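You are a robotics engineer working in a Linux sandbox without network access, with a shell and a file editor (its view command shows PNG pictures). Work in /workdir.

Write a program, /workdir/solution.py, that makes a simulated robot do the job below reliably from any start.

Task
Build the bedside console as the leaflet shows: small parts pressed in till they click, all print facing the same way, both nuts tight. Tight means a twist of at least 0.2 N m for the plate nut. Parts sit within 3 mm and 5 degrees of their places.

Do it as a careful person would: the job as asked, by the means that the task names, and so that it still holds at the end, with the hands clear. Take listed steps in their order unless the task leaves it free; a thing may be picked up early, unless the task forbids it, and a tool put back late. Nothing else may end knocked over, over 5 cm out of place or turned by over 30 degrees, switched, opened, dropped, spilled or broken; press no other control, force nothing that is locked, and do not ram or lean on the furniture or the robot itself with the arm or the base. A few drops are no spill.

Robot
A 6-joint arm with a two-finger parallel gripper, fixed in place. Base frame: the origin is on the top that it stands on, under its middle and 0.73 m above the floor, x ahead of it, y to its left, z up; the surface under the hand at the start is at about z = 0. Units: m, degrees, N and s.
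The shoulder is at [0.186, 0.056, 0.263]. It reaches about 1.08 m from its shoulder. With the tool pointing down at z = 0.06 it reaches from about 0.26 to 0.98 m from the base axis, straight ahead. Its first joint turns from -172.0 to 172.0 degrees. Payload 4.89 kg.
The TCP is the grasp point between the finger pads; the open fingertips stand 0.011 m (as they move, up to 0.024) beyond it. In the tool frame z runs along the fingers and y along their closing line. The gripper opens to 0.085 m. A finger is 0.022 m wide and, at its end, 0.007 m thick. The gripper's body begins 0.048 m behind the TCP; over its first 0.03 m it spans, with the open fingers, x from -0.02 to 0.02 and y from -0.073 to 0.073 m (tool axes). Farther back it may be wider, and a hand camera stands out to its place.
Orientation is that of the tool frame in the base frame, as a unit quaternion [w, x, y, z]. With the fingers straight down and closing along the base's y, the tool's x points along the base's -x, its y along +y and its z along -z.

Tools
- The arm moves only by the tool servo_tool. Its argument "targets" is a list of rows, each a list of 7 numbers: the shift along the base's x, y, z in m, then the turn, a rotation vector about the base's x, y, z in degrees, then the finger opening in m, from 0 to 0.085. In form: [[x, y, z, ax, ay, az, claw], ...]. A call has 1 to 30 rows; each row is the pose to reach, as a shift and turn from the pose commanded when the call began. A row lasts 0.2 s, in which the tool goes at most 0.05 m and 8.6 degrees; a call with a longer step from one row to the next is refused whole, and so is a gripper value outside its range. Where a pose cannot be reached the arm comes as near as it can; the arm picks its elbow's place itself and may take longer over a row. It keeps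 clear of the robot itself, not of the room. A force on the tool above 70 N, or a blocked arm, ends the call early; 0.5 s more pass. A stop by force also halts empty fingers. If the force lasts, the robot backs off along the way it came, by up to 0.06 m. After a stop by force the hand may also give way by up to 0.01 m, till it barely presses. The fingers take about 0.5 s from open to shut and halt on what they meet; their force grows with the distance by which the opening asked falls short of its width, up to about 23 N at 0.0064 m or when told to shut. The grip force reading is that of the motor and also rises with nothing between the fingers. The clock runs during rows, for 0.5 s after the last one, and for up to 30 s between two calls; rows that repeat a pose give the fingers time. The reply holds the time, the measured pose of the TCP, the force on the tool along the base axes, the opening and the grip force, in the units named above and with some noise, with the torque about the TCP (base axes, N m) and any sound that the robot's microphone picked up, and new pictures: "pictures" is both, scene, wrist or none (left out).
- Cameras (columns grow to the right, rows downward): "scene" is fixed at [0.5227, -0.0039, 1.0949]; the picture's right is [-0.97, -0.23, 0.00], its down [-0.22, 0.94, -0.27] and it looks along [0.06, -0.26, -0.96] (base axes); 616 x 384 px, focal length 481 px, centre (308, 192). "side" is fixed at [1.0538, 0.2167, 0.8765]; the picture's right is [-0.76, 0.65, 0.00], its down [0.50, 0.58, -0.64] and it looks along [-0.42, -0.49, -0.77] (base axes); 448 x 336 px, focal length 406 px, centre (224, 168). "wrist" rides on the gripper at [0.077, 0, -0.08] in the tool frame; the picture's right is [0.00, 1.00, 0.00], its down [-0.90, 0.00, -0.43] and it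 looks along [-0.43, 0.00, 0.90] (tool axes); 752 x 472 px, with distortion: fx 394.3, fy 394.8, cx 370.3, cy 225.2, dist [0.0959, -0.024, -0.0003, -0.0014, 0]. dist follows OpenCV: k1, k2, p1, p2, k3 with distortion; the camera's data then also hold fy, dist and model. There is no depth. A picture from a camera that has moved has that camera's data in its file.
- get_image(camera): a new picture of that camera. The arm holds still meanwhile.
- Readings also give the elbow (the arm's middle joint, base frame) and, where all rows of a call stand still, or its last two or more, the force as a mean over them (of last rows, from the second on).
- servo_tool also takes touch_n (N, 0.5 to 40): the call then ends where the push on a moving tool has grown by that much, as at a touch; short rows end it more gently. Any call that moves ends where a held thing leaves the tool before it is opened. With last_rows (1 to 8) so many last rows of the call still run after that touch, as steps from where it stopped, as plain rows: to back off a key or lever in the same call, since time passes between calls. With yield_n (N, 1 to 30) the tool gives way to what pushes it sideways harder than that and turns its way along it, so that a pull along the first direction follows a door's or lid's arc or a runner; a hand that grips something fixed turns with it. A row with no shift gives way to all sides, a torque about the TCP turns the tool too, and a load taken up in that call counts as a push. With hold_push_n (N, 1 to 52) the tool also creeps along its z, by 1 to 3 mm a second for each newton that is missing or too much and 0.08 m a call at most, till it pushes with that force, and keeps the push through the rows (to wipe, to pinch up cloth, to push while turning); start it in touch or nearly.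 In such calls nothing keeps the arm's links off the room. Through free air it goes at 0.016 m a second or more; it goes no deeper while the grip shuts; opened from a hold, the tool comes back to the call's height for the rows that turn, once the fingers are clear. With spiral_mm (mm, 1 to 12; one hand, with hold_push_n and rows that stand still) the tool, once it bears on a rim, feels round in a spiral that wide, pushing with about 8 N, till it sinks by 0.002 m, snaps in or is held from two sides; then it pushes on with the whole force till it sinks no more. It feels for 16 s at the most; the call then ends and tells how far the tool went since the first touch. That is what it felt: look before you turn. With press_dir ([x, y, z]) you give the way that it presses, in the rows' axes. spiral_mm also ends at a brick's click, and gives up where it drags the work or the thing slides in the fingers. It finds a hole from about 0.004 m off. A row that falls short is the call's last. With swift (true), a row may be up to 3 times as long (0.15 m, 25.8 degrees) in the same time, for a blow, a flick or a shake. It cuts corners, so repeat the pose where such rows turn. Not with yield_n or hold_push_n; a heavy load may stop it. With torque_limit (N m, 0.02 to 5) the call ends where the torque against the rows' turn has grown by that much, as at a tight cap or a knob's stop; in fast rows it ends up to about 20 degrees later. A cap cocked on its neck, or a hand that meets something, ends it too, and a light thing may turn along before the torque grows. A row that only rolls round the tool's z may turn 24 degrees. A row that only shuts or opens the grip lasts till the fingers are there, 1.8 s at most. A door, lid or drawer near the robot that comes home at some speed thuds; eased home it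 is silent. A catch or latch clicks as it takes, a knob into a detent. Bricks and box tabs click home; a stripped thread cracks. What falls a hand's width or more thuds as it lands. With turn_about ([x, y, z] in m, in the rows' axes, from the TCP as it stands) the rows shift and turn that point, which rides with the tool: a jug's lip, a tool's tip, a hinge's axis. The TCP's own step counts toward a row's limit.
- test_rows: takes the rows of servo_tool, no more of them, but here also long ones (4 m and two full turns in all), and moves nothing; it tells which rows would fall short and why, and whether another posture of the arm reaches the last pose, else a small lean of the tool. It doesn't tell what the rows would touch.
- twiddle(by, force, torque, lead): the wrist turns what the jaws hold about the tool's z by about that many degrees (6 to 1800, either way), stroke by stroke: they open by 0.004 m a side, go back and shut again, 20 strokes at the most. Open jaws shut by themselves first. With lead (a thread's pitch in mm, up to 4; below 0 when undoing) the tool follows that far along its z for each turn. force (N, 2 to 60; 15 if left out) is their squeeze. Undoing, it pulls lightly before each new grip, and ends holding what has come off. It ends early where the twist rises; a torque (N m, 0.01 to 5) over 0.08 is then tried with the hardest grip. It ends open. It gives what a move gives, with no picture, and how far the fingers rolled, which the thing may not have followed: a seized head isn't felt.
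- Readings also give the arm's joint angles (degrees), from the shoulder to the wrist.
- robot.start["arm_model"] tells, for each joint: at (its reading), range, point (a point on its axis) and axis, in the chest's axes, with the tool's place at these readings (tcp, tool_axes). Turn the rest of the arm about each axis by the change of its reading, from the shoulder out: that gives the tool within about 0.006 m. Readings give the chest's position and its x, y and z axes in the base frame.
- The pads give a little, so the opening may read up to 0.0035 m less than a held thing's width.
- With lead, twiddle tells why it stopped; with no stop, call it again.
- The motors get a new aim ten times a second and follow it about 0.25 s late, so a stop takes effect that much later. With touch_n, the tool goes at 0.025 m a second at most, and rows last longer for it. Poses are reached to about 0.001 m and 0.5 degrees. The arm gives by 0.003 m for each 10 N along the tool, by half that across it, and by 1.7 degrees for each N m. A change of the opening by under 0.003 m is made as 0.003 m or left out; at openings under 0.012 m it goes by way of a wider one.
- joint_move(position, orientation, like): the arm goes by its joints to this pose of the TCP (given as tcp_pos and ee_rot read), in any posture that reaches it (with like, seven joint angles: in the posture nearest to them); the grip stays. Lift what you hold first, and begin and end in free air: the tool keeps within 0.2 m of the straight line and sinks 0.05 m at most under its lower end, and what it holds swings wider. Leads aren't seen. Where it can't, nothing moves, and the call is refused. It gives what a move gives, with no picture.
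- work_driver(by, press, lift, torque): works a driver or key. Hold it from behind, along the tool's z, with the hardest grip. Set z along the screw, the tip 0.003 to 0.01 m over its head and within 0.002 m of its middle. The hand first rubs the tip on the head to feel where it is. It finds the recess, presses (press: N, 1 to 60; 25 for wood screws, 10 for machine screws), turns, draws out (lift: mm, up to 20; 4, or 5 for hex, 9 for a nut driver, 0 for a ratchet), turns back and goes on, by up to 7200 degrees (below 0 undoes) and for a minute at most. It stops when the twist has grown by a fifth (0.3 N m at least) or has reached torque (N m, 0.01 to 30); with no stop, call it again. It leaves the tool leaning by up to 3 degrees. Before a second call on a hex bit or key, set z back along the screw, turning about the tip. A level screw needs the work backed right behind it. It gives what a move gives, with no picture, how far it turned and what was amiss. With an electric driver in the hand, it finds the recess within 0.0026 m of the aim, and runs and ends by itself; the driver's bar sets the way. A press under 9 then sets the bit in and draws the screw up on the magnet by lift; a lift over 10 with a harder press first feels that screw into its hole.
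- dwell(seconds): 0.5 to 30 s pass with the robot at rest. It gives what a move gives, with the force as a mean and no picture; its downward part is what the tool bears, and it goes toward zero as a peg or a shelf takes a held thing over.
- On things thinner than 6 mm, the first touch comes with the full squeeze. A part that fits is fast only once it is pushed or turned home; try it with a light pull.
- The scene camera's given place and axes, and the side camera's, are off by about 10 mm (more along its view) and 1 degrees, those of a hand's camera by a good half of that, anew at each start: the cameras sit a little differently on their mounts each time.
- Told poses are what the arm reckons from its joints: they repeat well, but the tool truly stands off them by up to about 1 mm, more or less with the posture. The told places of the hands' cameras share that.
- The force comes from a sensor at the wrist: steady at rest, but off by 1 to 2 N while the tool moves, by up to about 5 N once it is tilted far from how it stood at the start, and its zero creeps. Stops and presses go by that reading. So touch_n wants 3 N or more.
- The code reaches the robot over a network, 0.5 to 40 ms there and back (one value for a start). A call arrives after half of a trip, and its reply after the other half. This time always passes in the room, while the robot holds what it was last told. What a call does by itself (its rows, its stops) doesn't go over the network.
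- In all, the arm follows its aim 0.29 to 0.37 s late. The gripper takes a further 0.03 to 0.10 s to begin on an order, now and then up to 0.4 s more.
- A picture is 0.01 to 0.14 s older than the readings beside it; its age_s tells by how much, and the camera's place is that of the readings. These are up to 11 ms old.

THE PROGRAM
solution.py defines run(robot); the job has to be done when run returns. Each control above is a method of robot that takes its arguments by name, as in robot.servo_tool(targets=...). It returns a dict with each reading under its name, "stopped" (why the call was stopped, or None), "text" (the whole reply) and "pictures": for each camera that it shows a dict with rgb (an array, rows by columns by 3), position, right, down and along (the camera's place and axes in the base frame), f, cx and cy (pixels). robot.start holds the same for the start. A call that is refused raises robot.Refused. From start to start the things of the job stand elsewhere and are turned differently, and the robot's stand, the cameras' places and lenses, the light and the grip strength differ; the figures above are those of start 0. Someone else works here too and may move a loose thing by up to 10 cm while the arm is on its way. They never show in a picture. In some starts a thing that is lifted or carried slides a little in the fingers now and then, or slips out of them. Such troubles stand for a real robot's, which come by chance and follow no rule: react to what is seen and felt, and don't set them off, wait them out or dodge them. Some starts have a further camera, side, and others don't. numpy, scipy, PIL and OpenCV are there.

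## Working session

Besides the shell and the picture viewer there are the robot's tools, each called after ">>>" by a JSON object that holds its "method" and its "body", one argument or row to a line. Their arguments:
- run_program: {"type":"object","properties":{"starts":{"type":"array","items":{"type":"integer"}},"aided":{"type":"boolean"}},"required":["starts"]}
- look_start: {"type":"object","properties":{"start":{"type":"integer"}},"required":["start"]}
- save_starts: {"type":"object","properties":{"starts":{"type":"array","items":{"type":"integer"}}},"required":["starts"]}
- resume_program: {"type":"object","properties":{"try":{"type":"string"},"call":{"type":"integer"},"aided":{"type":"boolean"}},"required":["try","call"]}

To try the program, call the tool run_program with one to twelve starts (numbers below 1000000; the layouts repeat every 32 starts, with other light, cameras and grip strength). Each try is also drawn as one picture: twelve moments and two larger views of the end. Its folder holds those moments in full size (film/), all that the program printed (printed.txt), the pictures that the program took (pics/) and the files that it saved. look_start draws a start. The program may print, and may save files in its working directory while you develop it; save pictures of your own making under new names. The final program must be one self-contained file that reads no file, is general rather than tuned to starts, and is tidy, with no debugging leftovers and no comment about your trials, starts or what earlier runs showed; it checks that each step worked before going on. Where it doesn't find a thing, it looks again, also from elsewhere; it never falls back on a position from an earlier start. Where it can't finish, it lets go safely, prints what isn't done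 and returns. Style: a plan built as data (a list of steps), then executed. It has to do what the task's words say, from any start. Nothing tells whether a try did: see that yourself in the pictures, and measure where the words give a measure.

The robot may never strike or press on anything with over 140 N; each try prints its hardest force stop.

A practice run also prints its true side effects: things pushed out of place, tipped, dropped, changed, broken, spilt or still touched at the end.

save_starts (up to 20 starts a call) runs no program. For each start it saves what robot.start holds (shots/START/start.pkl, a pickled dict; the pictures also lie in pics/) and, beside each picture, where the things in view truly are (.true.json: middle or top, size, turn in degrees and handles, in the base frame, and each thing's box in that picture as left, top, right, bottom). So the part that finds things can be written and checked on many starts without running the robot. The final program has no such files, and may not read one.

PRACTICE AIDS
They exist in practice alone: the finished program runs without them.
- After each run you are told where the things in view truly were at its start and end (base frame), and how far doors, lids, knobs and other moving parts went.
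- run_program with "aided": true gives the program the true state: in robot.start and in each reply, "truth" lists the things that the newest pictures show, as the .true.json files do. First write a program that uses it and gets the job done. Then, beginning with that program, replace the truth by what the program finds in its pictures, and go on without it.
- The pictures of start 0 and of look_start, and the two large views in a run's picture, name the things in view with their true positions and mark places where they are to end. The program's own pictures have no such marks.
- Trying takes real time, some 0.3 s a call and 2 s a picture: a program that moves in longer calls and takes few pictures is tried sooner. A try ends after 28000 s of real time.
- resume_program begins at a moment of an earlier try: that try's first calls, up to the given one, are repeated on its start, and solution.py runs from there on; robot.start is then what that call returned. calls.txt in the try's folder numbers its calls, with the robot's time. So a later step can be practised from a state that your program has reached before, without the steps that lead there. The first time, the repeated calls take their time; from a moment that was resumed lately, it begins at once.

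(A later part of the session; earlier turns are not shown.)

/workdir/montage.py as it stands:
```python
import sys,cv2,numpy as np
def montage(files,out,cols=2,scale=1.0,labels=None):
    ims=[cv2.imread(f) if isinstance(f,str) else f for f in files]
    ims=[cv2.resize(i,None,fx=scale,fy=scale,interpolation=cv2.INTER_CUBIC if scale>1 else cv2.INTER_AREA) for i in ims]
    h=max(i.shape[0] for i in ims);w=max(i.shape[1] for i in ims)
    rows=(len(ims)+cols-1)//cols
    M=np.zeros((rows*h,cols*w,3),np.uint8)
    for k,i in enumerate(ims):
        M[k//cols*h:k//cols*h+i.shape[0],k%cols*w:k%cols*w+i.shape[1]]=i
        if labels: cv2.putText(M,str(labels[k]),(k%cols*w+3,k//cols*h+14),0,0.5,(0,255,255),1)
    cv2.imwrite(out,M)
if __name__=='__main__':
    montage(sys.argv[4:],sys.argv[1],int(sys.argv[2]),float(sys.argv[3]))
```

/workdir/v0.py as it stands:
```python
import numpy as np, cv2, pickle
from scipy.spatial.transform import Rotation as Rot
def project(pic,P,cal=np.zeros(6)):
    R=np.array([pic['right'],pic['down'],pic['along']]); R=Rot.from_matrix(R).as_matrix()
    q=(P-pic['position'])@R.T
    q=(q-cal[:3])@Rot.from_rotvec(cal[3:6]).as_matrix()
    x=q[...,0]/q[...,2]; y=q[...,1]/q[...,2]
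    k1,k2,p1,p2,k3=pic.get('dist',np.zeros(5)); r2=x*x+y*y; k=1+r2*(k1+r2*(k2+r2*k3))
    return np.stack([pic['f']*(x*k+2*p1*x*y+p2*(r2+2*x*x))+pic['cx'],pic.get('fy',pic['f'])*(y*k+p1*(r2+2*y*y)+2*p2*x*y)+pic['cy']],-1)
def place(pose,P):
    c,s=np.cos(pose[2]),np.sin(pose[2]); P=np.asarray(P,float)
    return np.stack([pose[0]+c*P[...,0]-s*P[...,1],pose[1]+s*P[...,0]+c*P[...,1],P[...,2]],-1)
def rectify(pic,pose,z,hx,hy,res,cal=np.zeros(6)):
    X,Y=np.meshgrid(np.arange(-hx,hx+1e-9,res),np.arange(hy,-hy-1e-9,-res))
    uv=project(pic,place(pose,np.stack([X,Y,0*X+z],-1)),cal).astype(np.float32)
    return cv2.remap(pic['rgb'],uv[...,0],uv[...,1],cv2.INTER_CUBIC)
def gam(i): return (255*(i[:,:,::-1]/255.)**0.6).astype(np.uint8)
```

>>> {"method": "run_program", "body": {
  "starts": [0],
  "aided": true
}}

```text
start 0: the program ran to its end; ended at 151 s after 75 calls; force stops 0; side effects: none; picture: runs/006_start0/film.png
truly, at the start (base frame, m): teak surround middle [0.869, -0.359, 0.013], turned -90.0 degrees; face plate middle [0.338, -0.335, 0.012], turned -90.0 degrees; block battery middle [0.974, -0.419, 0.009], turned -74.0 degrees; relay middle [0.451, -0.442, 0.012], turned -49.0 degrees; relay middle [0.578, -0.427, 0.012], turned 91.0 degrees; fuse middle [0.892, -0.162, 0.012], turned -121.0 degrees; clock module middle [0.691, -0.455, 0.018], turned -42.0 degrees; charging module middle [0.577, -0.473, 0.018], turned -7.0 degrees; dimmer module middle [0.38, -0.118, 0.022], turned 133.0 degrees; white switch middle [0.59, -0.209, 0.019], turned -146.0 degrees; blue switch middle [0.538, -0.141, 0.019], turned 63.0 degrees; red switch middle [0.459, -0.083, 0.019], turned -126.0 degrees; green switch middle [0.816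, -0.147, 0.019], turned 47.0 degrees; dimmer cap middle [0.444, -0.153, 0.009], turned 151.0 degrees; plate nut middle [0.278, -0.102, 0.01], turned 81.0 degrees; plate nut middle [0.21, -0.449, 0.01], turned -39.0 degrees
truly, at the end (base frame, m): teak surround middle [0.869, -0.359, 0.013], turned -90.0 degrees; face plate middle [0.338, -0.335, 0.012], turned -90.0 degrees; block battery middle [0.974, -0.419, 0.009], turned -74.0 degrees; relay middle [0.542, -0.367, 0.035], turned -180.0 degrees; relay middle [0.578, -0.427, 0.012], turned 91.0 degrees; fuse middle [0.5, -0.297, 0.027], turned 180.0 degrees; clock module middle [0.691, -0.455, 0.018], turned -42.0 degrees; charging module middle [0.577, -0.473, 0.018], turned -7.0 degrees; dimmer module middle [0.546, -0.297, 0.045], turned 180.0 degrees; white switch middle [0.59, -0.209, 0.019], turned -146.0 degrees; blue switch middle [0.538, -0.141, 0.019], turned 63.0 degrees; red switch middle [0.629, -0.297, 0.039], turned -180.0 degrees; green switch middle [0.816, -0.147, 0.019], turned 47.0 degrees; dimmer cap middle [0.444, -0.153, 0.009], turned 151.0 degrees; plate nut middle [0.278, -0.102, 0.01], turned 81.0 degrees; plate nut middle [0.21, -0.449, 0.01], turned -39.0 degrees
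tact_force: [-0.3, -0.8, 0.2] | mean force: [-0.22, -0.69, 0.76] | torque: [0.14, -0.06, 0.0] | grip_width: 0.0361 | grasp_force: 22.9
lifted CMD [ 0.38  -0.118  0.11 ] clock: 133.4 | tcp_pos: [0.3799, -0.1182, 0.0991] | ee_rot: [0.001, 0.401, 0.916, -0.003] | contact_force: [0.2, -1.1, -0.1] | torque: [0.17, 0.03, -0.03] | grip_width: 0.0361 | grasp_force: 22.5
over CMD [ 0.5473 -0.2967  0.0647] clock: 136.8 | tcp_pos: [0.547, -0.2968, 0.0542] | ee_rot: [0.0, 0.002, 1.0, -0.004] | contact_force: [-0.2, -0.7, 0.0] | torque: [0.12, -0.03, -0.01] | grip_width: 0.0361 | grasp_force: 22.7
touch CMD [ 0.5473 -0.2967  0.0467] clock: 138.7 | tcp_pos: [0.546, -0.297, 0.0494] | ee_rot: [-0.002, 0.002, 1.0, -0.003] | contact_force: [-2.7, -0.8, 0.0] | torque: [0.09, 0.1, -0.01] | grip_width: 0.0361 | grasp_force: 22.5 | stopped in row 7: the force on the tool changed by as much as was asked; the commanded pose now lies on the row's line, as far along as the tool got
push8 CMD [ 0.546  -0.297   0.0494] clock: 140.8 | tcp_pos: [0.5458, -0.2972, 0.0476] | ee_rot: [-0.001, 0.002, 1.0, -0.004] | contact_force: [-4.7, 0.4, 5.7] | mean force: [-4.7, 0.16, 5.71] | torque: [0.05, 0.02, 0.01] | grip_width: 0.0361 | grasp_force: 22.9
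push14 CMD [ 0.5458 -0.2972  0.0476] clock: 142.9 | tcp_pos: [0.5458, -0.2973, 0.0473] | ee_rot: [0.0, 0.002, 1.0, -0.003] | contact_force: [-6.6, 1.4, 13.3] | mean force: [-6.35, 1.37, 12.46] | torque: [0.18, 0.03, 0.0] | grip_width: 0.0361 | grasp_force: 22.3
push20 CMD [ 0.5458 -0.2973  0.0473] clock: 145.1 | tcp_pos: [0.5459, -0.2974, 0.0472] | ee_rot: [0.0, 0.002, 1.0, -0.002] | contact_force: [-8.0, 2.5, 19.1] | mean force: [-7.88, 2.45, 18.72] | torque: [0.3, 0.06, 0.03] | grip_width: 0.0361 | grasp_force: 22.3
push26 CMD [ 0.5459 -0.2974  0.0472] clock: 147.2 | tcp_pos: [0.5459, -0.2974, 0.0472] | ee_rot: [0.0, 0.002, 1.0, -0.002] | contact_force: [-9.2, 3.8, 24.0] | mean force: [-9.31, 3.7, 24.57] | torque: [0.21, 0.05, 0.12] | grip_width: 0.0361 | grasp_force: 23.0
open CMD [ 0.5459 -0.2974  0.0472] clock: 149.5 | tcp_pos: [0.5458, -0.2973, 0.0476] | ee_rot: [0.0, 0.002, 1.0, -0.002] | contact_force: [0.2, -0.4, -0.2] | mean force: [0.11, -0.41, 0.14] | torque: [0.07, 0.02, 0.0] | grip_width: 0.048 | grasp_force: 0.0
up CMD [ 0.5473 -0.2967  0.11  ] clock: 151.1 | tcp_pos: [0.5485, -0.2963, 0.1005] | ee_rot: [0.0, 0.002, 1.0, -0.002] | contact_force: [0.0, -0.8, -0.4] | torque: [0.13, -0.02, -0.02] | grip_width: 0.048 | grasp_force: 0.1
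```

```bash
cd /workdir; cat runs/006_start0/printed.txt | sed 's/contact_force/F/;s/grip_width/w/;s/grasp_force/gf/;s/ee_rot: [^|]*|//;s/clock: //' | cut -c1-420
```

```text
{'name': 'teak surround', 'centre': [0.869, -0.359, 0.013], 'size': [0.3, 0.136, 0.026], 'yaw': -90.0, 'tilt': 0, 'foot_top_z': [0.0, 0.026]}
up CMD [ 0.68  -0.1    0.035] 6.8 | tcp_pos: [0.6797, -0.1, 0.035] |  F: [0.2, -0.8, 0.4] | mean force: [0.16, -0.58, 0.2] | torque: [0.12, 0.02, -0.01] | w: 0.0851 | gf: 0.0
touch0.085 CMD [ 0.68 -0.1   0.  ] 10.3 | tcp_pos: [0.6798, -0.0998, 0.0107] |  F: [-0.4, -0.9, 1.5] | torque: [0.13, -0.09, -0.01] | w: 0.0851 | gf: 0.8 | stopped in row 15: the force on the tool changed by as much as was asked; the commanded pose now lies on the row's line, as far along as the tool got
still CMD [ 0.6798 -0.0998  0.0107] 11.7 | tcp_pos: [0.6798, -0.0998, 0.0108] |  F: [-0.3, -0.4, 1.2] | mean force: [-0.27, -0.38, 1.05] | torque: [0.09, -0.06, -0.01] | w: 0.0851 | gf: 0.4
up CMD [ 0.68  -0.1    0.035] 13.4 | tcp_pos: [0.68, -0.0997, 0.0345] |  F: [-0.1, -0.9, 0.3] | mean force: [-0.24, -0.9, 0.19] | torque: [0.13, -0.02, -0.03] | w: 0.07 | gf: 0.1
touch0.07 CMD [ 0.68 -0.1   0.  ] 16.4 | tcp_pos: [0.6806, -0.1003, 0.0163] |  F: [-0.3, -0.6, 1.2] | torque: [0.09, -0.05, -0.01] | w: 0.07 | gf: 0.4 | stopped in row 12: the force on the tool changed by as much as was asked; the commanded pose now lies on the row's line, as far along as the tool got
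still CMD [ 0.6806 -0.1003  0.0163] 17.7 | tcp_pos: [0.6806, -0.1003, 0.0163] |  F: [-0.4, -0.8, 0.8] | mean force: [-0.28, -0.74, 0.81] | torque: [0.11, -0.07, 0.0] | w: 0.07 | gf: 0.3
up CMD [ 0.68  -0.1    0.035] 19.4 | tcp_pos: [0.6799, -0.1001, 0.0348] |  F: [0.2, -1.0, -0.1] | mean force: [-0.19, -1.01, -0.17] | torque: [0.15, 0.01, -0.04] | w: 0.0552 | gf: 0.1
touch0.055 CMD [ 0.68 -0.1   0.  ] 22.0 | tcp_pos: [0.6797, -0.0998, 0.02] |  F: [0.0, -0.4, 1.5] | torque: [0.04, -0.01, -0.02] | w: 0.0552 | gf: 0.1 | stopped in row 10: the force on the tool changed by as much as was asked; the commanded pose now lies on the row's line, as far along as the tool got
still CMD [ 0.6797 -0.0998  0.02  ] 23.4 | tcp_pos: [0.6797, -0.0998, 0.02] |  F: [0.3, -0.7, 0.8] | mean force: [0.26, -0.58, 1.0] | torque: [0.09, 0.06, -0.01] | w: 0.0552 | gf: 0.2
up CMD [ 0.68  -0.1    0.035] 25.1 | tcp_pos: [0.6798, -0.0999, 0.0345] |  F: [0.4, -0.7, -0.5] | mean force: [0.36, -0.58, -0.27] | torque: [0.11, 0.04, -0.04] | w: 0.04 | gf: 0.0
touch0.04 CMD [ 0.68 -0.1   0.  ] 27.4 | tcp_pos: [0.68, -0.1002, 0.0225] |  F: [-0.4, -0.8, 0.9] | torque: [0.13, -0.08, -0.02] | w: 0.04 | gf: 0.1 | stopped in row 9: the force on the tool changed by as much as was asked; the commanded pose now lies on the row's line, as far along as the tool got
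still CMD [ 0.68   -0.1002  0.0225] 28.7 | tcp_pos: [0.68, -0.1002, 0.0225] |  F: [-0.6, -0.7, 0.6] | mean force: [-0.41, -0.62, 0.56] | torque: [0.12, -0.08, -0.01] | w: 0.04 | gf: 0.0
up CMD [ 0.68  -0.1    0.035] 30.4 | tcp_pos: [0.6799, -0.1001, 0.0349] |  F: [-0.1, -0.8, -0.2] | mean force: [0.03, -0.77, -0.3] | torque: [0.13, -0.02, -0.03] | w: 0.0249 | gf: 0.1
touch0.025 CMD [ 0.68 -0.1   0.  ] 32.5 | tcp_pos: [0.68, -0.0998, 0.024] |  F: [0.2, -0.5, 1.3] | torque: [0.07, 0.0, 0.0] | w: 0.0249 | gf: 0.0 | stopped in row 8: the force on the tool changed by as much as was asked; the commanded pose now lies on the row's line, as far along as the tool got
still CMD [ 0.68   -0.0998  0.024 ] 33.8 | tcp_pos: [0.68, -0.0998, 0.024] |  F: [0.2, -0.5, 0.9] | mean force: [0.24, -0.47, 0.64] | torque: [0.08, 0.01, 0.0] | w: 0.0249 | gf: 0.1
up CMD [ 0.68  -0.1    0.035] 35.5 | tcp_pos: [0.6795, -0.0999, 0.0345] |  F: [-0.4, -0.8, -0.1] | mean force: [-0.34, -0.77, 0.06] | torque: [0.12, -0.07, -0.02] | w: 0.0117 | gf: 0.0
touch0.012 CMD [ 0.68 -0.1   0.  ] 37.6 | tcp_pos: [0.6798, -0.0997, 0.0243] |  F: [0.5, -0.3, 1.4] | torque: [0.04, 0.04, -0.01] | w: 0.0117 | gf: 0.0 | stopped in row 8: the force on the tool changed by as much as was asked; the commanded pose now lies on the row's line, as far along as the tool got
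still CMD [ 0.6798 -0.0997  0.0243] 39.0 | tcp_pos: [0.6798, -0.0996, 0.0243] |  F: [0.3, -0.2, 0.9] | mean force: [0.28, -0.21, 1.15] | torque: [0.03, 0.02, -0.01] | w: 0.0117 | gf: 0.0
up CMD [ 0.68  -0.1    0.035] 40.7 | tcp_pos: [0.6803, -0.1006, 0.0349] |  F: [-0.2, -0.6, 0.0] | mean force: [0.05, -0.61, -0.15] | torque: [0.09, -0.03, -0.02] | w: 0.0 | gf: 17.4
touch0 CMD [ 0.68 -0.1   0.  ] 42.8 | tcp_pos: [0.6802, -0.1006, 0.0239] |  F: [-0.2, -0.9, 2.3] | torque: [0.11, -0.07, -0.01] | w: 0.0 | gf: 17.6 | stopped in row 8: the force on the tool changed by as much as was asked; the commanded pose now lies on the row's line, as far along as the tool got
still CMD [ 0.6802 -0.1006  0.0239] 44.2 | tcp_pos: [0.6802, -0.1006, 0.0239] |  F: [-0.7, -0.9, 1.4] | mean force: [-0.23, -0.92, 1.49] | torque: [0.14, -0.1, -0.01] | w: 0.0 | gf: 17.8
above CMD [ 0.892 -0.162  0.11 ] 49.2 | tcp_pos: [0.8917, -0.1619, 0.1098] |  F: [-0.1, -0.2, 0.0] | torque: [0.02, -0.01, -0.02] | w: 0.0249 | gf: 0.0
down CMD [ 0.892 -0.162  0.035] 50.9 | tcp_pos: [0.8916, -0.1619, 0.0352] |  F: [0.2, -0.9, 1.0] | torque: [0.15, 0.03, 0.0] | w: 0.0249 | gf: 0.1
shut CMD [ 0.892 -0.162  0.035] 52.1 | tcp_pos: [0.8917, -0.1619, 0.0353] |  F: [0.2, -0.6, 1.2] | mean force: [0.05, -0.67, 1.06] | torque: [0.11, 0.03, -0.01] | w: 0.0092 | gf: 22.9
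lifted CMD [ 0.892 -0.162  0.11 ] 53.2 | tcp_pos: [0.892, -0.162, 0.1093] |  F: [-0.1, -0.8, 0.1] | torque: [0.12, -0.01, -0.04] | w: 0.0092 | gf: 22.6
over CMD [ 0.5013 -0.2967  0.063 ] 57.4 | tcp_pos: [0.5011, -0.2964, 0.0629] |  F: [-0.1, -0.3, 0.5] | torque: [0.04, -0.02, -0.01] | w: 0.0088 | gf: 22.9
touch CMD [ 0.5013 -0.2967  0.045 ] 59.4 | tcp_pos: [0.5003, -0.2972, 0.0588] |  F: [-1.8, -1.1, 1.2] | torque: [0.08, -0.02, 0.0] | w: 0.0088 | gf: 22.1 | stopped in row 7: the force on the tool changed by as much as was asked; the commanded pose now lies on the row's line, as far along as the tool got
push8 CMD [ 0.5003 -0.2972  0.0588] 61.5 | tcp_pos: [0.5003, -0.2971, 0.0573] |  F: [-4.6, -2.5, 7.5] | mean force: [-4.38, -1.81, 6.02] | torque: [0.1, 0.15, -0.01] | w: 0.0088 | gf: 22.9
push14 CMD [ 0.5003 -0.2971  0.0573] 63.6 | tcp_pos: [0.5004, -0.2972, 0.0548] |  F: [-5.6, -1.4, 12.6] | mean force: [-5.84, -0.45, 11.28] | torque: [0.13, 0.18, -0.01] | w: 0.0088 | gf: 22.5
push20 CMD [ 0.5004 -0.2972  0.0548] 65.8 | tcp_pos: [0.5006, -0.297, 0.0505] |  F: [-7.4, -0.2, 21.1] | mean force: [-6.44, -0.02, 16.69] | torque: [0.17, 0.15, -0.01] | w: 0.0088 | gf: 22.7 | heard: snap
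push26 CMD [ 0.5006 -0.297   0.0505] 67.9 | tcp_pos: [0.5006, -0.2971, 0.0504] |  F: [-7.7, 0.5, 24.0] | mean force: [-8.02, 1.27, 25.03] | torque: [0.16, 0.19, -0.02] | w: 0.0088 | gf: 22.8
open CMD [ 0.5006 -0.2971  0.0504] 70.2 | tcp_pos: [0.5006, -0.297, 0.0506] |  F: [0.1, -0.7, 0.5] | mean force: [-0.08, -0.89, 0.54] | torque: [0.11, 0.01, -0.01] | w: 0.0211 | gf: 0.1
up CMD [ 0.5013 -0.2967  0.11  ] 71.5 | tcp_pos: [0.5021, -0.296, 0.101] |  F: [0.2, -0.3, 0.1] | torque: [0.06, 0.04, -0.05] | w: 0.0211 | gf: 0.0
above CMD [ 0.459 -0.083  0.11 ] 73.7 | tcp_pos: [0.4593, -0.0819, 0.1012] |  F: [0.4, -0.5, 0.1] | torque: [0.09, 0.03, -0.01] | w: 0.0519 | gf: 0.0
down CMD [ 0.459  -0.083   0.0367] 75.4 | tcp_pos: [0.4596, -0.0825, 0.0271] |  F: [-0.5, -0.4, 0.8] | torque: [0.07, -0.06, -0.01] | w: 0.0519 | gf: 0.2
shut CMD [ 0.459  -0.083   0.0367] 76.7 | tcp_pos: [0.4596, -0.0824, 0.0273] |  F: [0.0, -0.4, -0.3] | mean force: [-0.38, -0.37, 0.47] | torque: [0.07, 0.0, -0.03] | w: 0.0361 | gf: 22.9
lifted CMD [ 0.459 -0.083  0.11 ] 77.8 | tcp_pos: [0.4598, -0.0827, 0.1004] |  F: [0.3, -0.5, -0.4] | torque: [0.08, 0.05, -0.02] | w: 0.0361 | gf: 22.5
over CMD [ 0.6303 -0.2967  0.0647] 81.5 | tcp_pos: [0.6307, -0.2963, 0.0554] |  F: [0.3, -0.8, 0.5] | torque: [0.1, 0.05, 0.0] | w: 0.0361 | gf: 22.6
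touch CMD [ 0.6303 -0.2967  0.0467] 83.6 | tcp_pos: [0.6305, -0.297, 0.0514] |  F: [0.5, -1.6, 0.7] | torque: [0.06, 0.06, -0.01] | w: 0.0361 | gf: 22.8 | stopped in row 8: the force on the tool changed by as much as was asked; the commanded pose now lies on the row's line, as far along as the tool got
push8 CMD [ 0.6305 -0.297   0.0514] 85.7 | tcp_pos: [0.6307, -0.2971, 0.0499] |  F: [-3.9, -3.3, 6.5] | mean force: [-3.27, -3.56, 5.87] | torque: [0.07, 0.08, -0.01] | w: 0.0361 | gf: 22.9
push14 CMD [ 0.6307 -0.2971  0.0499] 87.8 | tcp_pos: [0.6306, -0.2972, 0.0473] |  F: [-7.0, -1.3, 14.2] | mean force: [-6.01, -2.21, 11.57] | torque: [0.08, 0.07, -0.01] | w: 0.0361 | gf: 22.7
push20 CMD [ 0.6306 -0.2972  0.0473] 90.0 | tcp_pos: [0.6306, -0.2971, 0.0471] |  F: [-9.2, 0.7, 21.4] | mean force: [-8.69, -0.02, 19.18] | torque: [0.03, 0.13, -0.04] | w: 0.0361 | gf: 22.6
push26 CMD [ 0.6306 -0.2971  0.0471] 92.1 | tcp_pos: [0.6306, -0.2971, 0.0471] |  F: [-10.6, 1.3, 26.4] | mean force: [-10.55, 1.29, 25.28] | torque: [0.14, 0.17, -0.02] | w: 0.0361 | gf: 22.7
open CMD [ 0.6306 -0.2971  0.0471] 94.4 | tcp_pos: [0.6306, -0.2971, 0.0472] |  F: [0.0, -1.2, 0.5] | mean force: [-0.33, -1.09, 0.62] | torque: [0.17, -0.02, -0.01] | w: 0.048 | gf: 0.1
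up CMD [ 0.6303 -0.2967  0.11  ] 96.0 | tcp_pos: [0.6306, -0.2955, 0.099] |  F: [0.4, -0.5, -0.1] | torque: [0.07, 0.05, -0.02] | w: 0.048 | gf: 0.1
above CMD [ 0.451 -0.442  0.11 ] 100.1 | tcp_pos: [0.4516, -0.4411, 0.0988] |  F: [0.3, -0.5, -0.4] | torque: [0.09, 0.05, -0.03] | w: 0.044 | gf: 0.0
down CMD [ 0.451  -0.442   0.0344] 101.8 | tcp_pos: [0.4515, -0.4405, 0.0235] |  F: [-0.8, 0.2, -0.2] | torque: [-0.04, -0.11, -0.01] | w: 0.044 | gf: 0.2
shut CMD [ 0.451  -0.442   0.0344] 103.7 | tcp_pos: [0.4516, -0.4406, 0.024] |  F: [-0.7, -0.3, 2.5] | mean force: [-0.74, 0.28, 2.15] | torque: [0.04, -0.03, -0.01] | w: 0.0279 | gf: 22.7
lifted CMD [ 0.451 -0.442  0.11 ] 104.8 | tcp_pos: [0.4515, -0.4402, 0.0986] |  F: [-0.2, 0.1, -0.5] | torque: [-0.01, -0.04, -0.04] | w: 0.0279 | gf: 22.6
over CMD [ 0.5453 -0.3647  0.0624] 110.4 | tcp_pos: [0.5459, -0.3637, 0.0517] |  F: [0.3, -1.2, 0.1] | torque: [0.17, 0.04, 0.0] | w: 0.0279 | gf: 22.6
touch CMD [ 0.5453 -0.3647  0.0444] 112.2 | tcp_pos: [0.546, -0.3635, 0.048] |  F: [-0.2, -0.6, 0.8] | torque: [0.07, -0.02, -0.01] | w: 0.0279 | gf: 23.0 | stopped in row 6: the force on the tool changed by as much as was asked; the commanded pose now lies on the row's line, as far along as the tool got
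push8 CMD [ 0.546  -0.3635  0.048 ] 114.4 | tcp_pos: [0.546, -0.3635, 0.0479] |  F: [-2.4, 1.9, 8.0] | mean force: [-1.9, 1.73, 7.08] | torque: [0.0, -0.03, -0.02] | w: 0.0279 | gf: 22.7
push14 CMD [ 0.546  -0.3635  0.0479] 116.5 | tcp_pos: [0.546, -0.3634, 0.0478] |  F: [-4.1, 4.1, 15.3] | mean force: [-3.61, 3.75, 13.37] | torque: [-0.03, 0.04, -0.02] | w: 0.0279 | gf: 22.6
push20 CMD [ 0.546  -0.3634  0.0478] 118.6 | tcp_pos: [0.546, -0.3634, 0.0478] |  F: [-5.2, 5.9, 19.9] | mean force: [-5.16, 5.59, 19.17] | torque: [-0.1, 0.05, -0.03] | w: 0.0279 | gf: 23.0
push26 CMD [ 0.546  -0.3634  0.0478] 120.7 | tcp_pos: [0.546, -0.3634, 0.0477] |  F: [-7.4, 7.7, 27.5] | mean force: [-6.75, 7.25, 25.36] | torque: [-0.09, 0.02, -0.05] | w: 0.0279 | gf: 23.3
open CMD [ 0.546  -0.3634  0.0477] 123.1 | tcp_pos: [0.546, -0.3634, 0.0478] |  F: [-0.2, -0.6, 0.5] | mean force: [-0.04, -0.53, 0.46] | torque: [0.08, -0.04, 0.0] | w: 0.0405 | gf: 0.0
up CMD [ 0.5453 -0.3647  0.11  ] 124.6 | tcp_pos: [0.5455, -0.3651, 0.0994] |  F: [0.3, -0.3, 0.7] | torque: [0.05, 0.04, -0.03] | w: 0.0405 | gf: 0.1
above CMD [ 0.38  -0.118  0.11 ] 128.7 | tcp_pos: [0.3799, -0.1182, 0.0996] |  F: [0.6, -0.9, 0.0] | torque: [0.15, 0.08, -0.01] | w: 0.0524 | gf: 0.1
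down CMD [ 0.38   -0.118   0.0367] 130.4 | tcp_pos: [0.3794, -0.118, 0.0257] |  F: [0.0, -0.9, 0.7] | torque: [0.14, -0.02, -0.01] | w: 0.0524 | gf: 0.1
shut CMD [ 0.38   -0.118   0.0367] 132.3 | tcp_pos: [0.3794, -0.1179, 0.0259] |  F: [-0.3, -0.8, 0.2] | mean force: [-0.22, -0.69, 0.76] | torque: [0.14, -0.06, 0.0] | w: 0.0361 | gf: 22.9
lifted CMD [ 0.38  -0.118  0.11 ] 133.4 | tcp_pos: [0.3799, -0.1182, 0.0991] |  F: [0.2, -1.1, -0.1] | torque: [0.17, 0.03, -0.03] | w: 0.0361 | gf: 22.5
over CMD [ 0.5473 -0.2967  0.0647] 136.8 | tcp_pos: [0.547, -0.2968, 0.0542] |  F: [-0.2, -0.7, 0.0] | torque: [0.12, -0.03, -0.01] | w: 0.0361 | gf: 22.7
touch CMD [ 0.5473 -0.2967  0.0467] 138.7 | tcp_pos: [0.546, -0.297, 0.0494] |  F: [-2.7, -0.8, 0.0] | torque: [0.09, 0.1, -0.01] | w: 0.0361 | gf: 22.5 | stopped in row 7: the force on the tool changed by as much as was asked; the commanded pose now lies on the row's line, as far along as the tool got
push8 CMD [ 0.546  -0.297   0.0494] 140.8 | tcp_pos: [0.5458, -0.2972, 0.0476] |  F: [-4.7, 0.4, 5.7] | mean force: [-4.7, 0.16, 5.71] | torque: [0.05, 0.02, 0.01] | w: 0.0361 | gf: 22.9
push14 CMD [ 0.5458 -0.2972  0.0476] 142.9 | tcp_pos: [0.5458, -0.2973, 0.0473] |  F: [-6.6, 1.4, 13.3] | mean force: [-6.35, 1.37, 12.46] | torque: [0.18, 0.03, 0.0] | w: 0.0361 | gf: 22.3
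push20 CMD [ 0.5458 -0.2973  0.0473] 145.1 | tcp_pos: [0.5459, -0.2974, 0.0472] |  F: [-8.0, 2.5, 19.1] | mean force: [-7.88, 2.45, 18.72] | torque: [0.3, 0.06, 0.03] | w: 0.0361 | gf: 22.3
push26 CMD [ 0.5459 -0.2974  0.0472] 147.2 | tcp_pos: [0.5459, -0.2974, 0.0472] |  F: [-9.2, 3.8, 24.0] | mean force: [-9.31, 3.7, 24.57] | torque: [0.21, 0.05, 0.12] | w: 0.0361 | gf: 23.0
open CMD [ 0.5459 -0.2974  0.0472] 149.5 | tcp_pos: [0.5458, -0.2973, 0.0476] |  F: [0.2, -0.4, -0.2] | mean force: [0.11, -0.41, 0.14] | torque: [0.07, 0.02, 0.0] | w: 0.048 | gf: 0.0
up CMD [ 0.5473 -0.2967  0.11  ] 151.1 | tcp_pos: [0.5485, -0.2963, 0.1005] |  F: [0.0, -0.8, -0.4] | torque: [0.13, -0.02, -0.02] | w: 0.048 | gf: 0.1
```

```bash
cd /workdir; cat > tmp/t1.py <<'E'
import sys; sys.path.insert(0,'/workdir')
from v0 import *
from montage import montage
pose,cal,g,V=pickle.load(open('tmp/geo.pkl','rb'))
o=pickle.load(open('runs/005_start0/out.pkl','rb')); o4=pickle.load(open('runs/004_start0/out.pkl','rb')); o6=pickle.load(open('runs/006_start0/out.pkl','rb'))
from scipy.optimize import least_squares
def tri(obs):
    r=least_squares(lambda P:np.concatenate([project(p['pictures']['wrist'],P,cal)-u for p,u in obs]),[0.6,-0.55,0.0]); return r.x.round(4),np.abs(r.fun).max().round(1)
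m=lambda x,y:np.array([x%978,y%614])/1.3
print('leaf foot right',tri([(o4[1],m(269,226)),(o4[2],m(1333,108)),(o4[3],m(164,716)),(o4[5],m(345,1485))]))
print('leaf foot left',tri([(o4[1],m(797,221)),(o4[4],m(1750,704)),(o4[7],m(1772,1484))]))
m2=lambda x,y:np.array([751-(x%827)/1.1,471-(y%519)/1.1])
for p,u in ((o[30],m2(79,85)),(o[32],m2(469,587))): print(p['pictures']['wrist']['position'],u)
print('5 corner',tri([(o[31],m2(1517,130)),(o[32],m2(452,652))]))
print('10 corner',tri([(o[31],m2(1502,427)),(o[32],m2(466,958))]))
print([r['tag'] for r in o6])
montage([gam(o6[k]['pictures']['wrist']['rgb']) for k in (0,3,5,8,10,15)],'tmp/m1.png',3,0.85)
E
python3 tmp/t1.py
```

```text
leaf foot right (array([ 0.4346, -0.5378,  0.0037]), np.float64(0.9))
leaf foot left (array([ 0.8464, -0.5206,  0.0167]), np.float64(0.4))
[ 0.7104 -0.4559  0.3258] [679.18181818 393.72727273]
[ 0.4711 -0.456   0.3261] [324.63636364 409.18181818]
5 corner (array([ 0.4461, -0.6669,  0.2356]), np.float64(6.8))
10 corner (array([ 0.4457, -0.5812,  0.0923]), np.float64(0.1))
['up', 'up', 'up', 'up', 'up', 'up', 'up', 'above', 'down', 'lifted', 'over', 'up', 'above', 'down', 'lifted', 'over', 'up', 'above', 'down', 'lifted', 'over', 'up', 'above', 'down', 'lifted', 'over', 'up']
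```

View /workdir/tmp/m1.png

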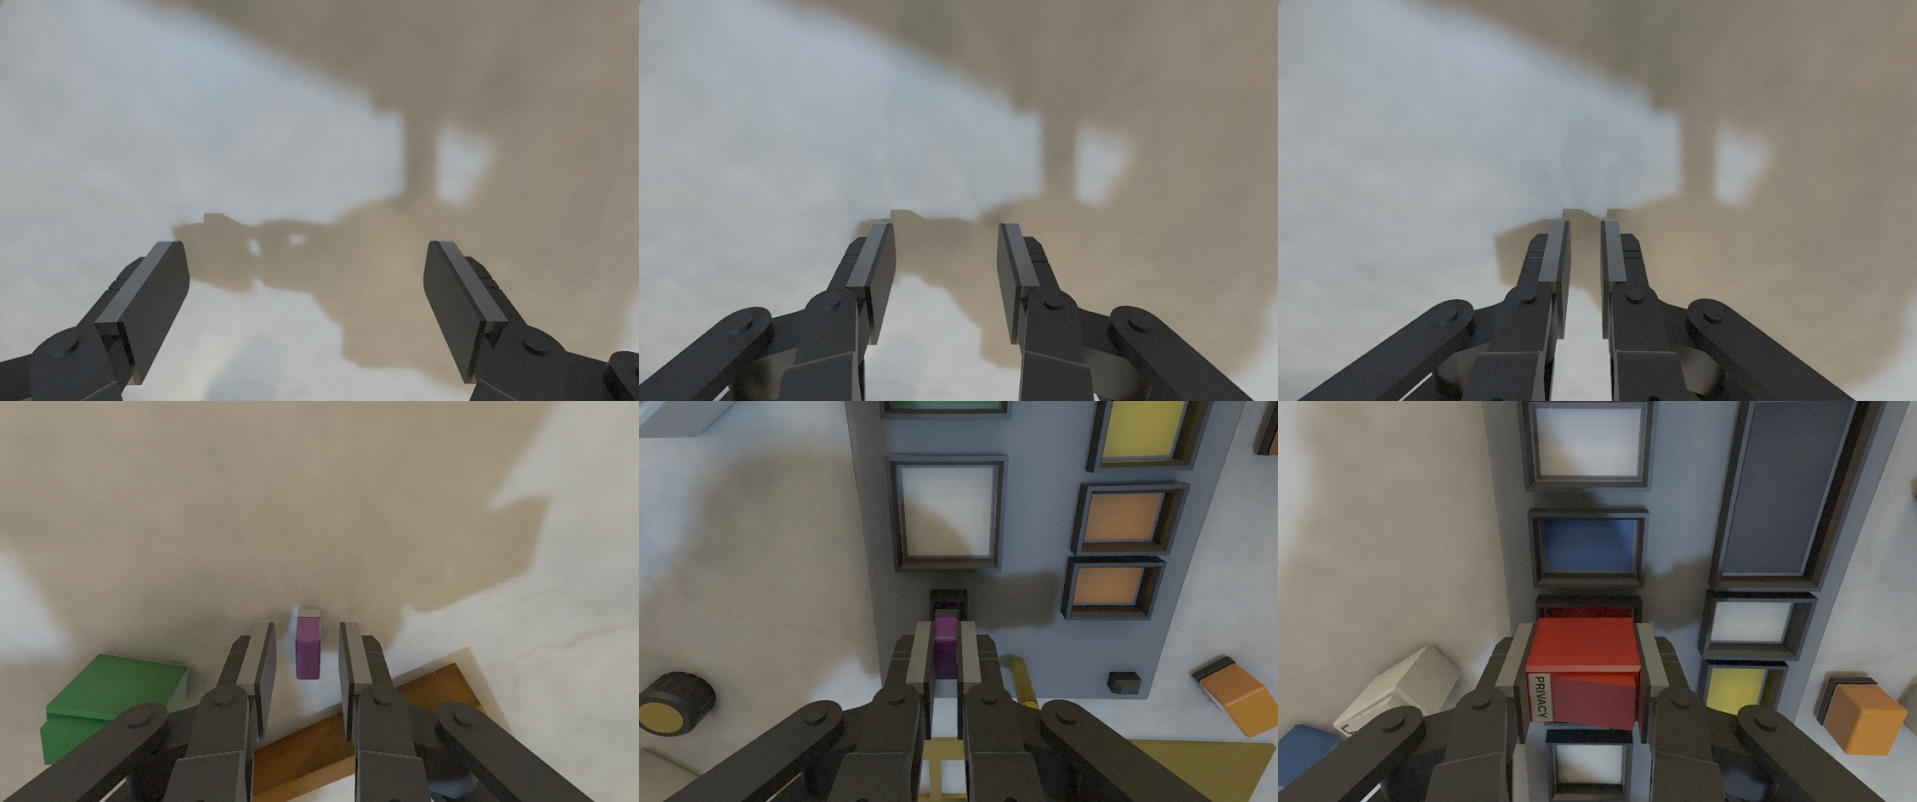

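```bash
cd /workdir; cat > tmp/t2.py <<'E'
import sys,json,time; sys.path.insert(0,'/workdir')
from v0 import *
from montage import montage
S={'clock':(60,32,-83,35,(60,62,70)),'chg':(22,32,-32,35,(170,175,175)),'bat':(46,26,12,35,(165,150,35)),'r1':(19,28,56,35,(165,100,45)),'r2':(19,28,85,35,(165,100,45)),'w':(22,36,-101,-33,(170,175,185)),'b':(22,36,-65,-33,(35,70,160)),'r':(22,36,-29,-33,(150,35,40)),'g':(22,36,7,-33,(35,125,70)),'d':(36,36,54,-33,(170,175,175)),'f':(19,9,100,-33,(90,45,130))}
def feat(rgb):
    l=np.log(rgb.astype(np.float32)+12); return np.stack([l[...,0]-l[...,1],l[...,2]-l[...,1],0.4*l.mean(2)],-1)
T=np.zeros((200,360,3),np.uint8); T[:]=(150,155,160); T[32:168,30:330]=(80,90,108)
for w,d,x,y,c in S.values():
    T[100-y-d//2-3:100-y+d//2+3,180+x-w//2-3:180+x+w//2+3]=35; T[100-y-d//2+1:100-y+d//2-1,180+x-w//2+1:180+x+w//2-1]=c
T=cv2.GaussianBlur(T,(0,0),2)[25:175:4,22:338:4]; T=feat(T)
ims=[];poses={}
for i in range(32):
    s=pickle.load(open(f'shots/{i}/start.pkl','rb')); res=[]
    for c in ('scene','side'):
        p=s['pictures'][c]; p['rgb0']=p['rgb']; best=(0,)
        for a in np.arange(0,360,5):
            F=feat(rectify(p,[0.55,-0.1,np.radians(a)],0.018,0.6,0.6,0.004))
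            r=cv2.matchTemplate(F,T,cv2.TM_CCOEFF_NORMED); y,x=np.unravel_index(r.argmax(),r.shape)
            if r.max()>best[0]: best=(r.max(),*place([0.55,-0.1,np.radians(a)],[(x+39.5)*0.004-0.6,0.6-(y+18.75)*0.004,0])[:2],a)
        res.append(best)
    print(i,np.round(res,3).tolist())
    b=max(res); poses[i]=[b[1],b[2],np.radians(b[3])]
    ims.append(gam(rectify(s['pictures']['scene'],poses[i],0,0.7,0.5,0.004)))
pickle.dump(poses,open('tmp/chposes.pkl','wb'))
montage(ims,'tmp/m1.png',6,0.95,labels=range(32))
E
time python3 tmp/t2.py
```

```text
0 [[0.786, 0.572, -0.325, 180.0], [0.726, 0.588, -0.337, 180.0]]
1 [[0.879, 0.612, -0.313, 180.0], [0.74, 0.6, -0.361, 180.0]]
2 [[0.781, 0.6, -0.249, 180.0], [0.668, 0.584, -0.249, 180.0]]
3 [[0.775, 0.584, -0.337, 180.0], [0.763, 0.592, -0.321, 180.0]]
4 [[0.775, 0.584, -0.337, 180.0], [0.6, 0.592, -0.337, 180.0]]
5 [[0.86, 0.62, -0.217, 180.0], [0.695, 0.592, -0.213, 180.0]]
6 [[0.886, 0.448, -0.273, 180.0], [0.696, 0.452, -0.277, 180.0]]
7 [[0.834, 0.56, -0.289, 180.0], [0.737, 0.556, -0.273, 180.0]]
8 [[0.675, 0.45, 0.029, 315.0], [0.565, 0.464, 0.004, 315.0]]
9 [[0.834, 0.552, -0.225, 180.0], [0.654, 0.552, -0.241, 180.0]]
10 [[0.77, 0.588, -0.353, 180.0], [0.666, 0.6, -0.341, 180.0]]
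11 [[0.844, 0.7, -0.309, 180.0], [0.792, 0.696, -0.325, 180.0]]
12 [[0.776, 0.492, -0.345, 180.0], [0.632, 0.504, -0.325, 180.0]]
13 [[0.802, 0.608, -0.277, 180.0], [0.656, 0.6, -0.289, 180.0]]
14 [[0.896, 0.56, -0.341, 180.0], [0.603, 0.6, -0.309, 180.0]]
15 [[0.803, 0.487, 0.169, 225.0], [0.776, 0.484, 0.167, 225.0]]
16 [[0.875, 0.636, -0.257, 180.0], [0.706, 0.656, -0.281, 180.0]]
17 [[0.796, 0.604, -0.329, 180.0], [0.764, 0.608, -0.333, 180.0]]
18 [[0.791, 0.492, -0.309, 180.0], [0.686, 0.516, -0.325, 180.0]]
19 [[0.804, 0.576, -0.221, 180.0], [0.727, 0.592, -0.233, 180.0]]
20 [[0.849, 0.676, -0.293, 180.0], [0.731, 0.644, -0.289, 180.0]]
21 [[0.851, 0.608, -0.325, 180.0], [0.743, 0.592, -0.329, 180.0]]
22 [[0.799, 0.544, -0.257, 180.0], [0.746, 0.544, -0.289, 180.0]]
23 [[0.873, 0.588, -0.325, 180.0], [0.69, 0.596, -0.325, 180.0]]
24 [[0.904, 0.603, 0.11, 225.0], [0.784, 0.586, 0.121, 225.0]]
25 [[0.842, 0.552, -0.241, 180.0], [0.644, 0.548, -0.233, 180.0]]
26 [[0.806, 0.473, 0.161, 225.0], [0.798, 0.487, 0.141, 225.0]]
27 [[0.877, 0.513, 0.161, 225.0], [0.815, 0.541, 0.15, 225.0]]
28 [[0.892, 0.552, -0.237, 180.0], [0.712, 0.564, -0.229, 180.0]]
29 [[0.866, 0.544, -0.317, 180.0], [0.643, 0.54, -0.337, 180.0]]
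30 [[0.781, 0.616, -0.233, 180.0], [0.705, 0.604, -0.225, 180.0]]
31 [[0.849, 0.472, -0.293, 180.0], [0.743, 0.476, -0.285, 180.0]]
real	1m27.643s
user	1m13.953s
sys	0m13.854s
```

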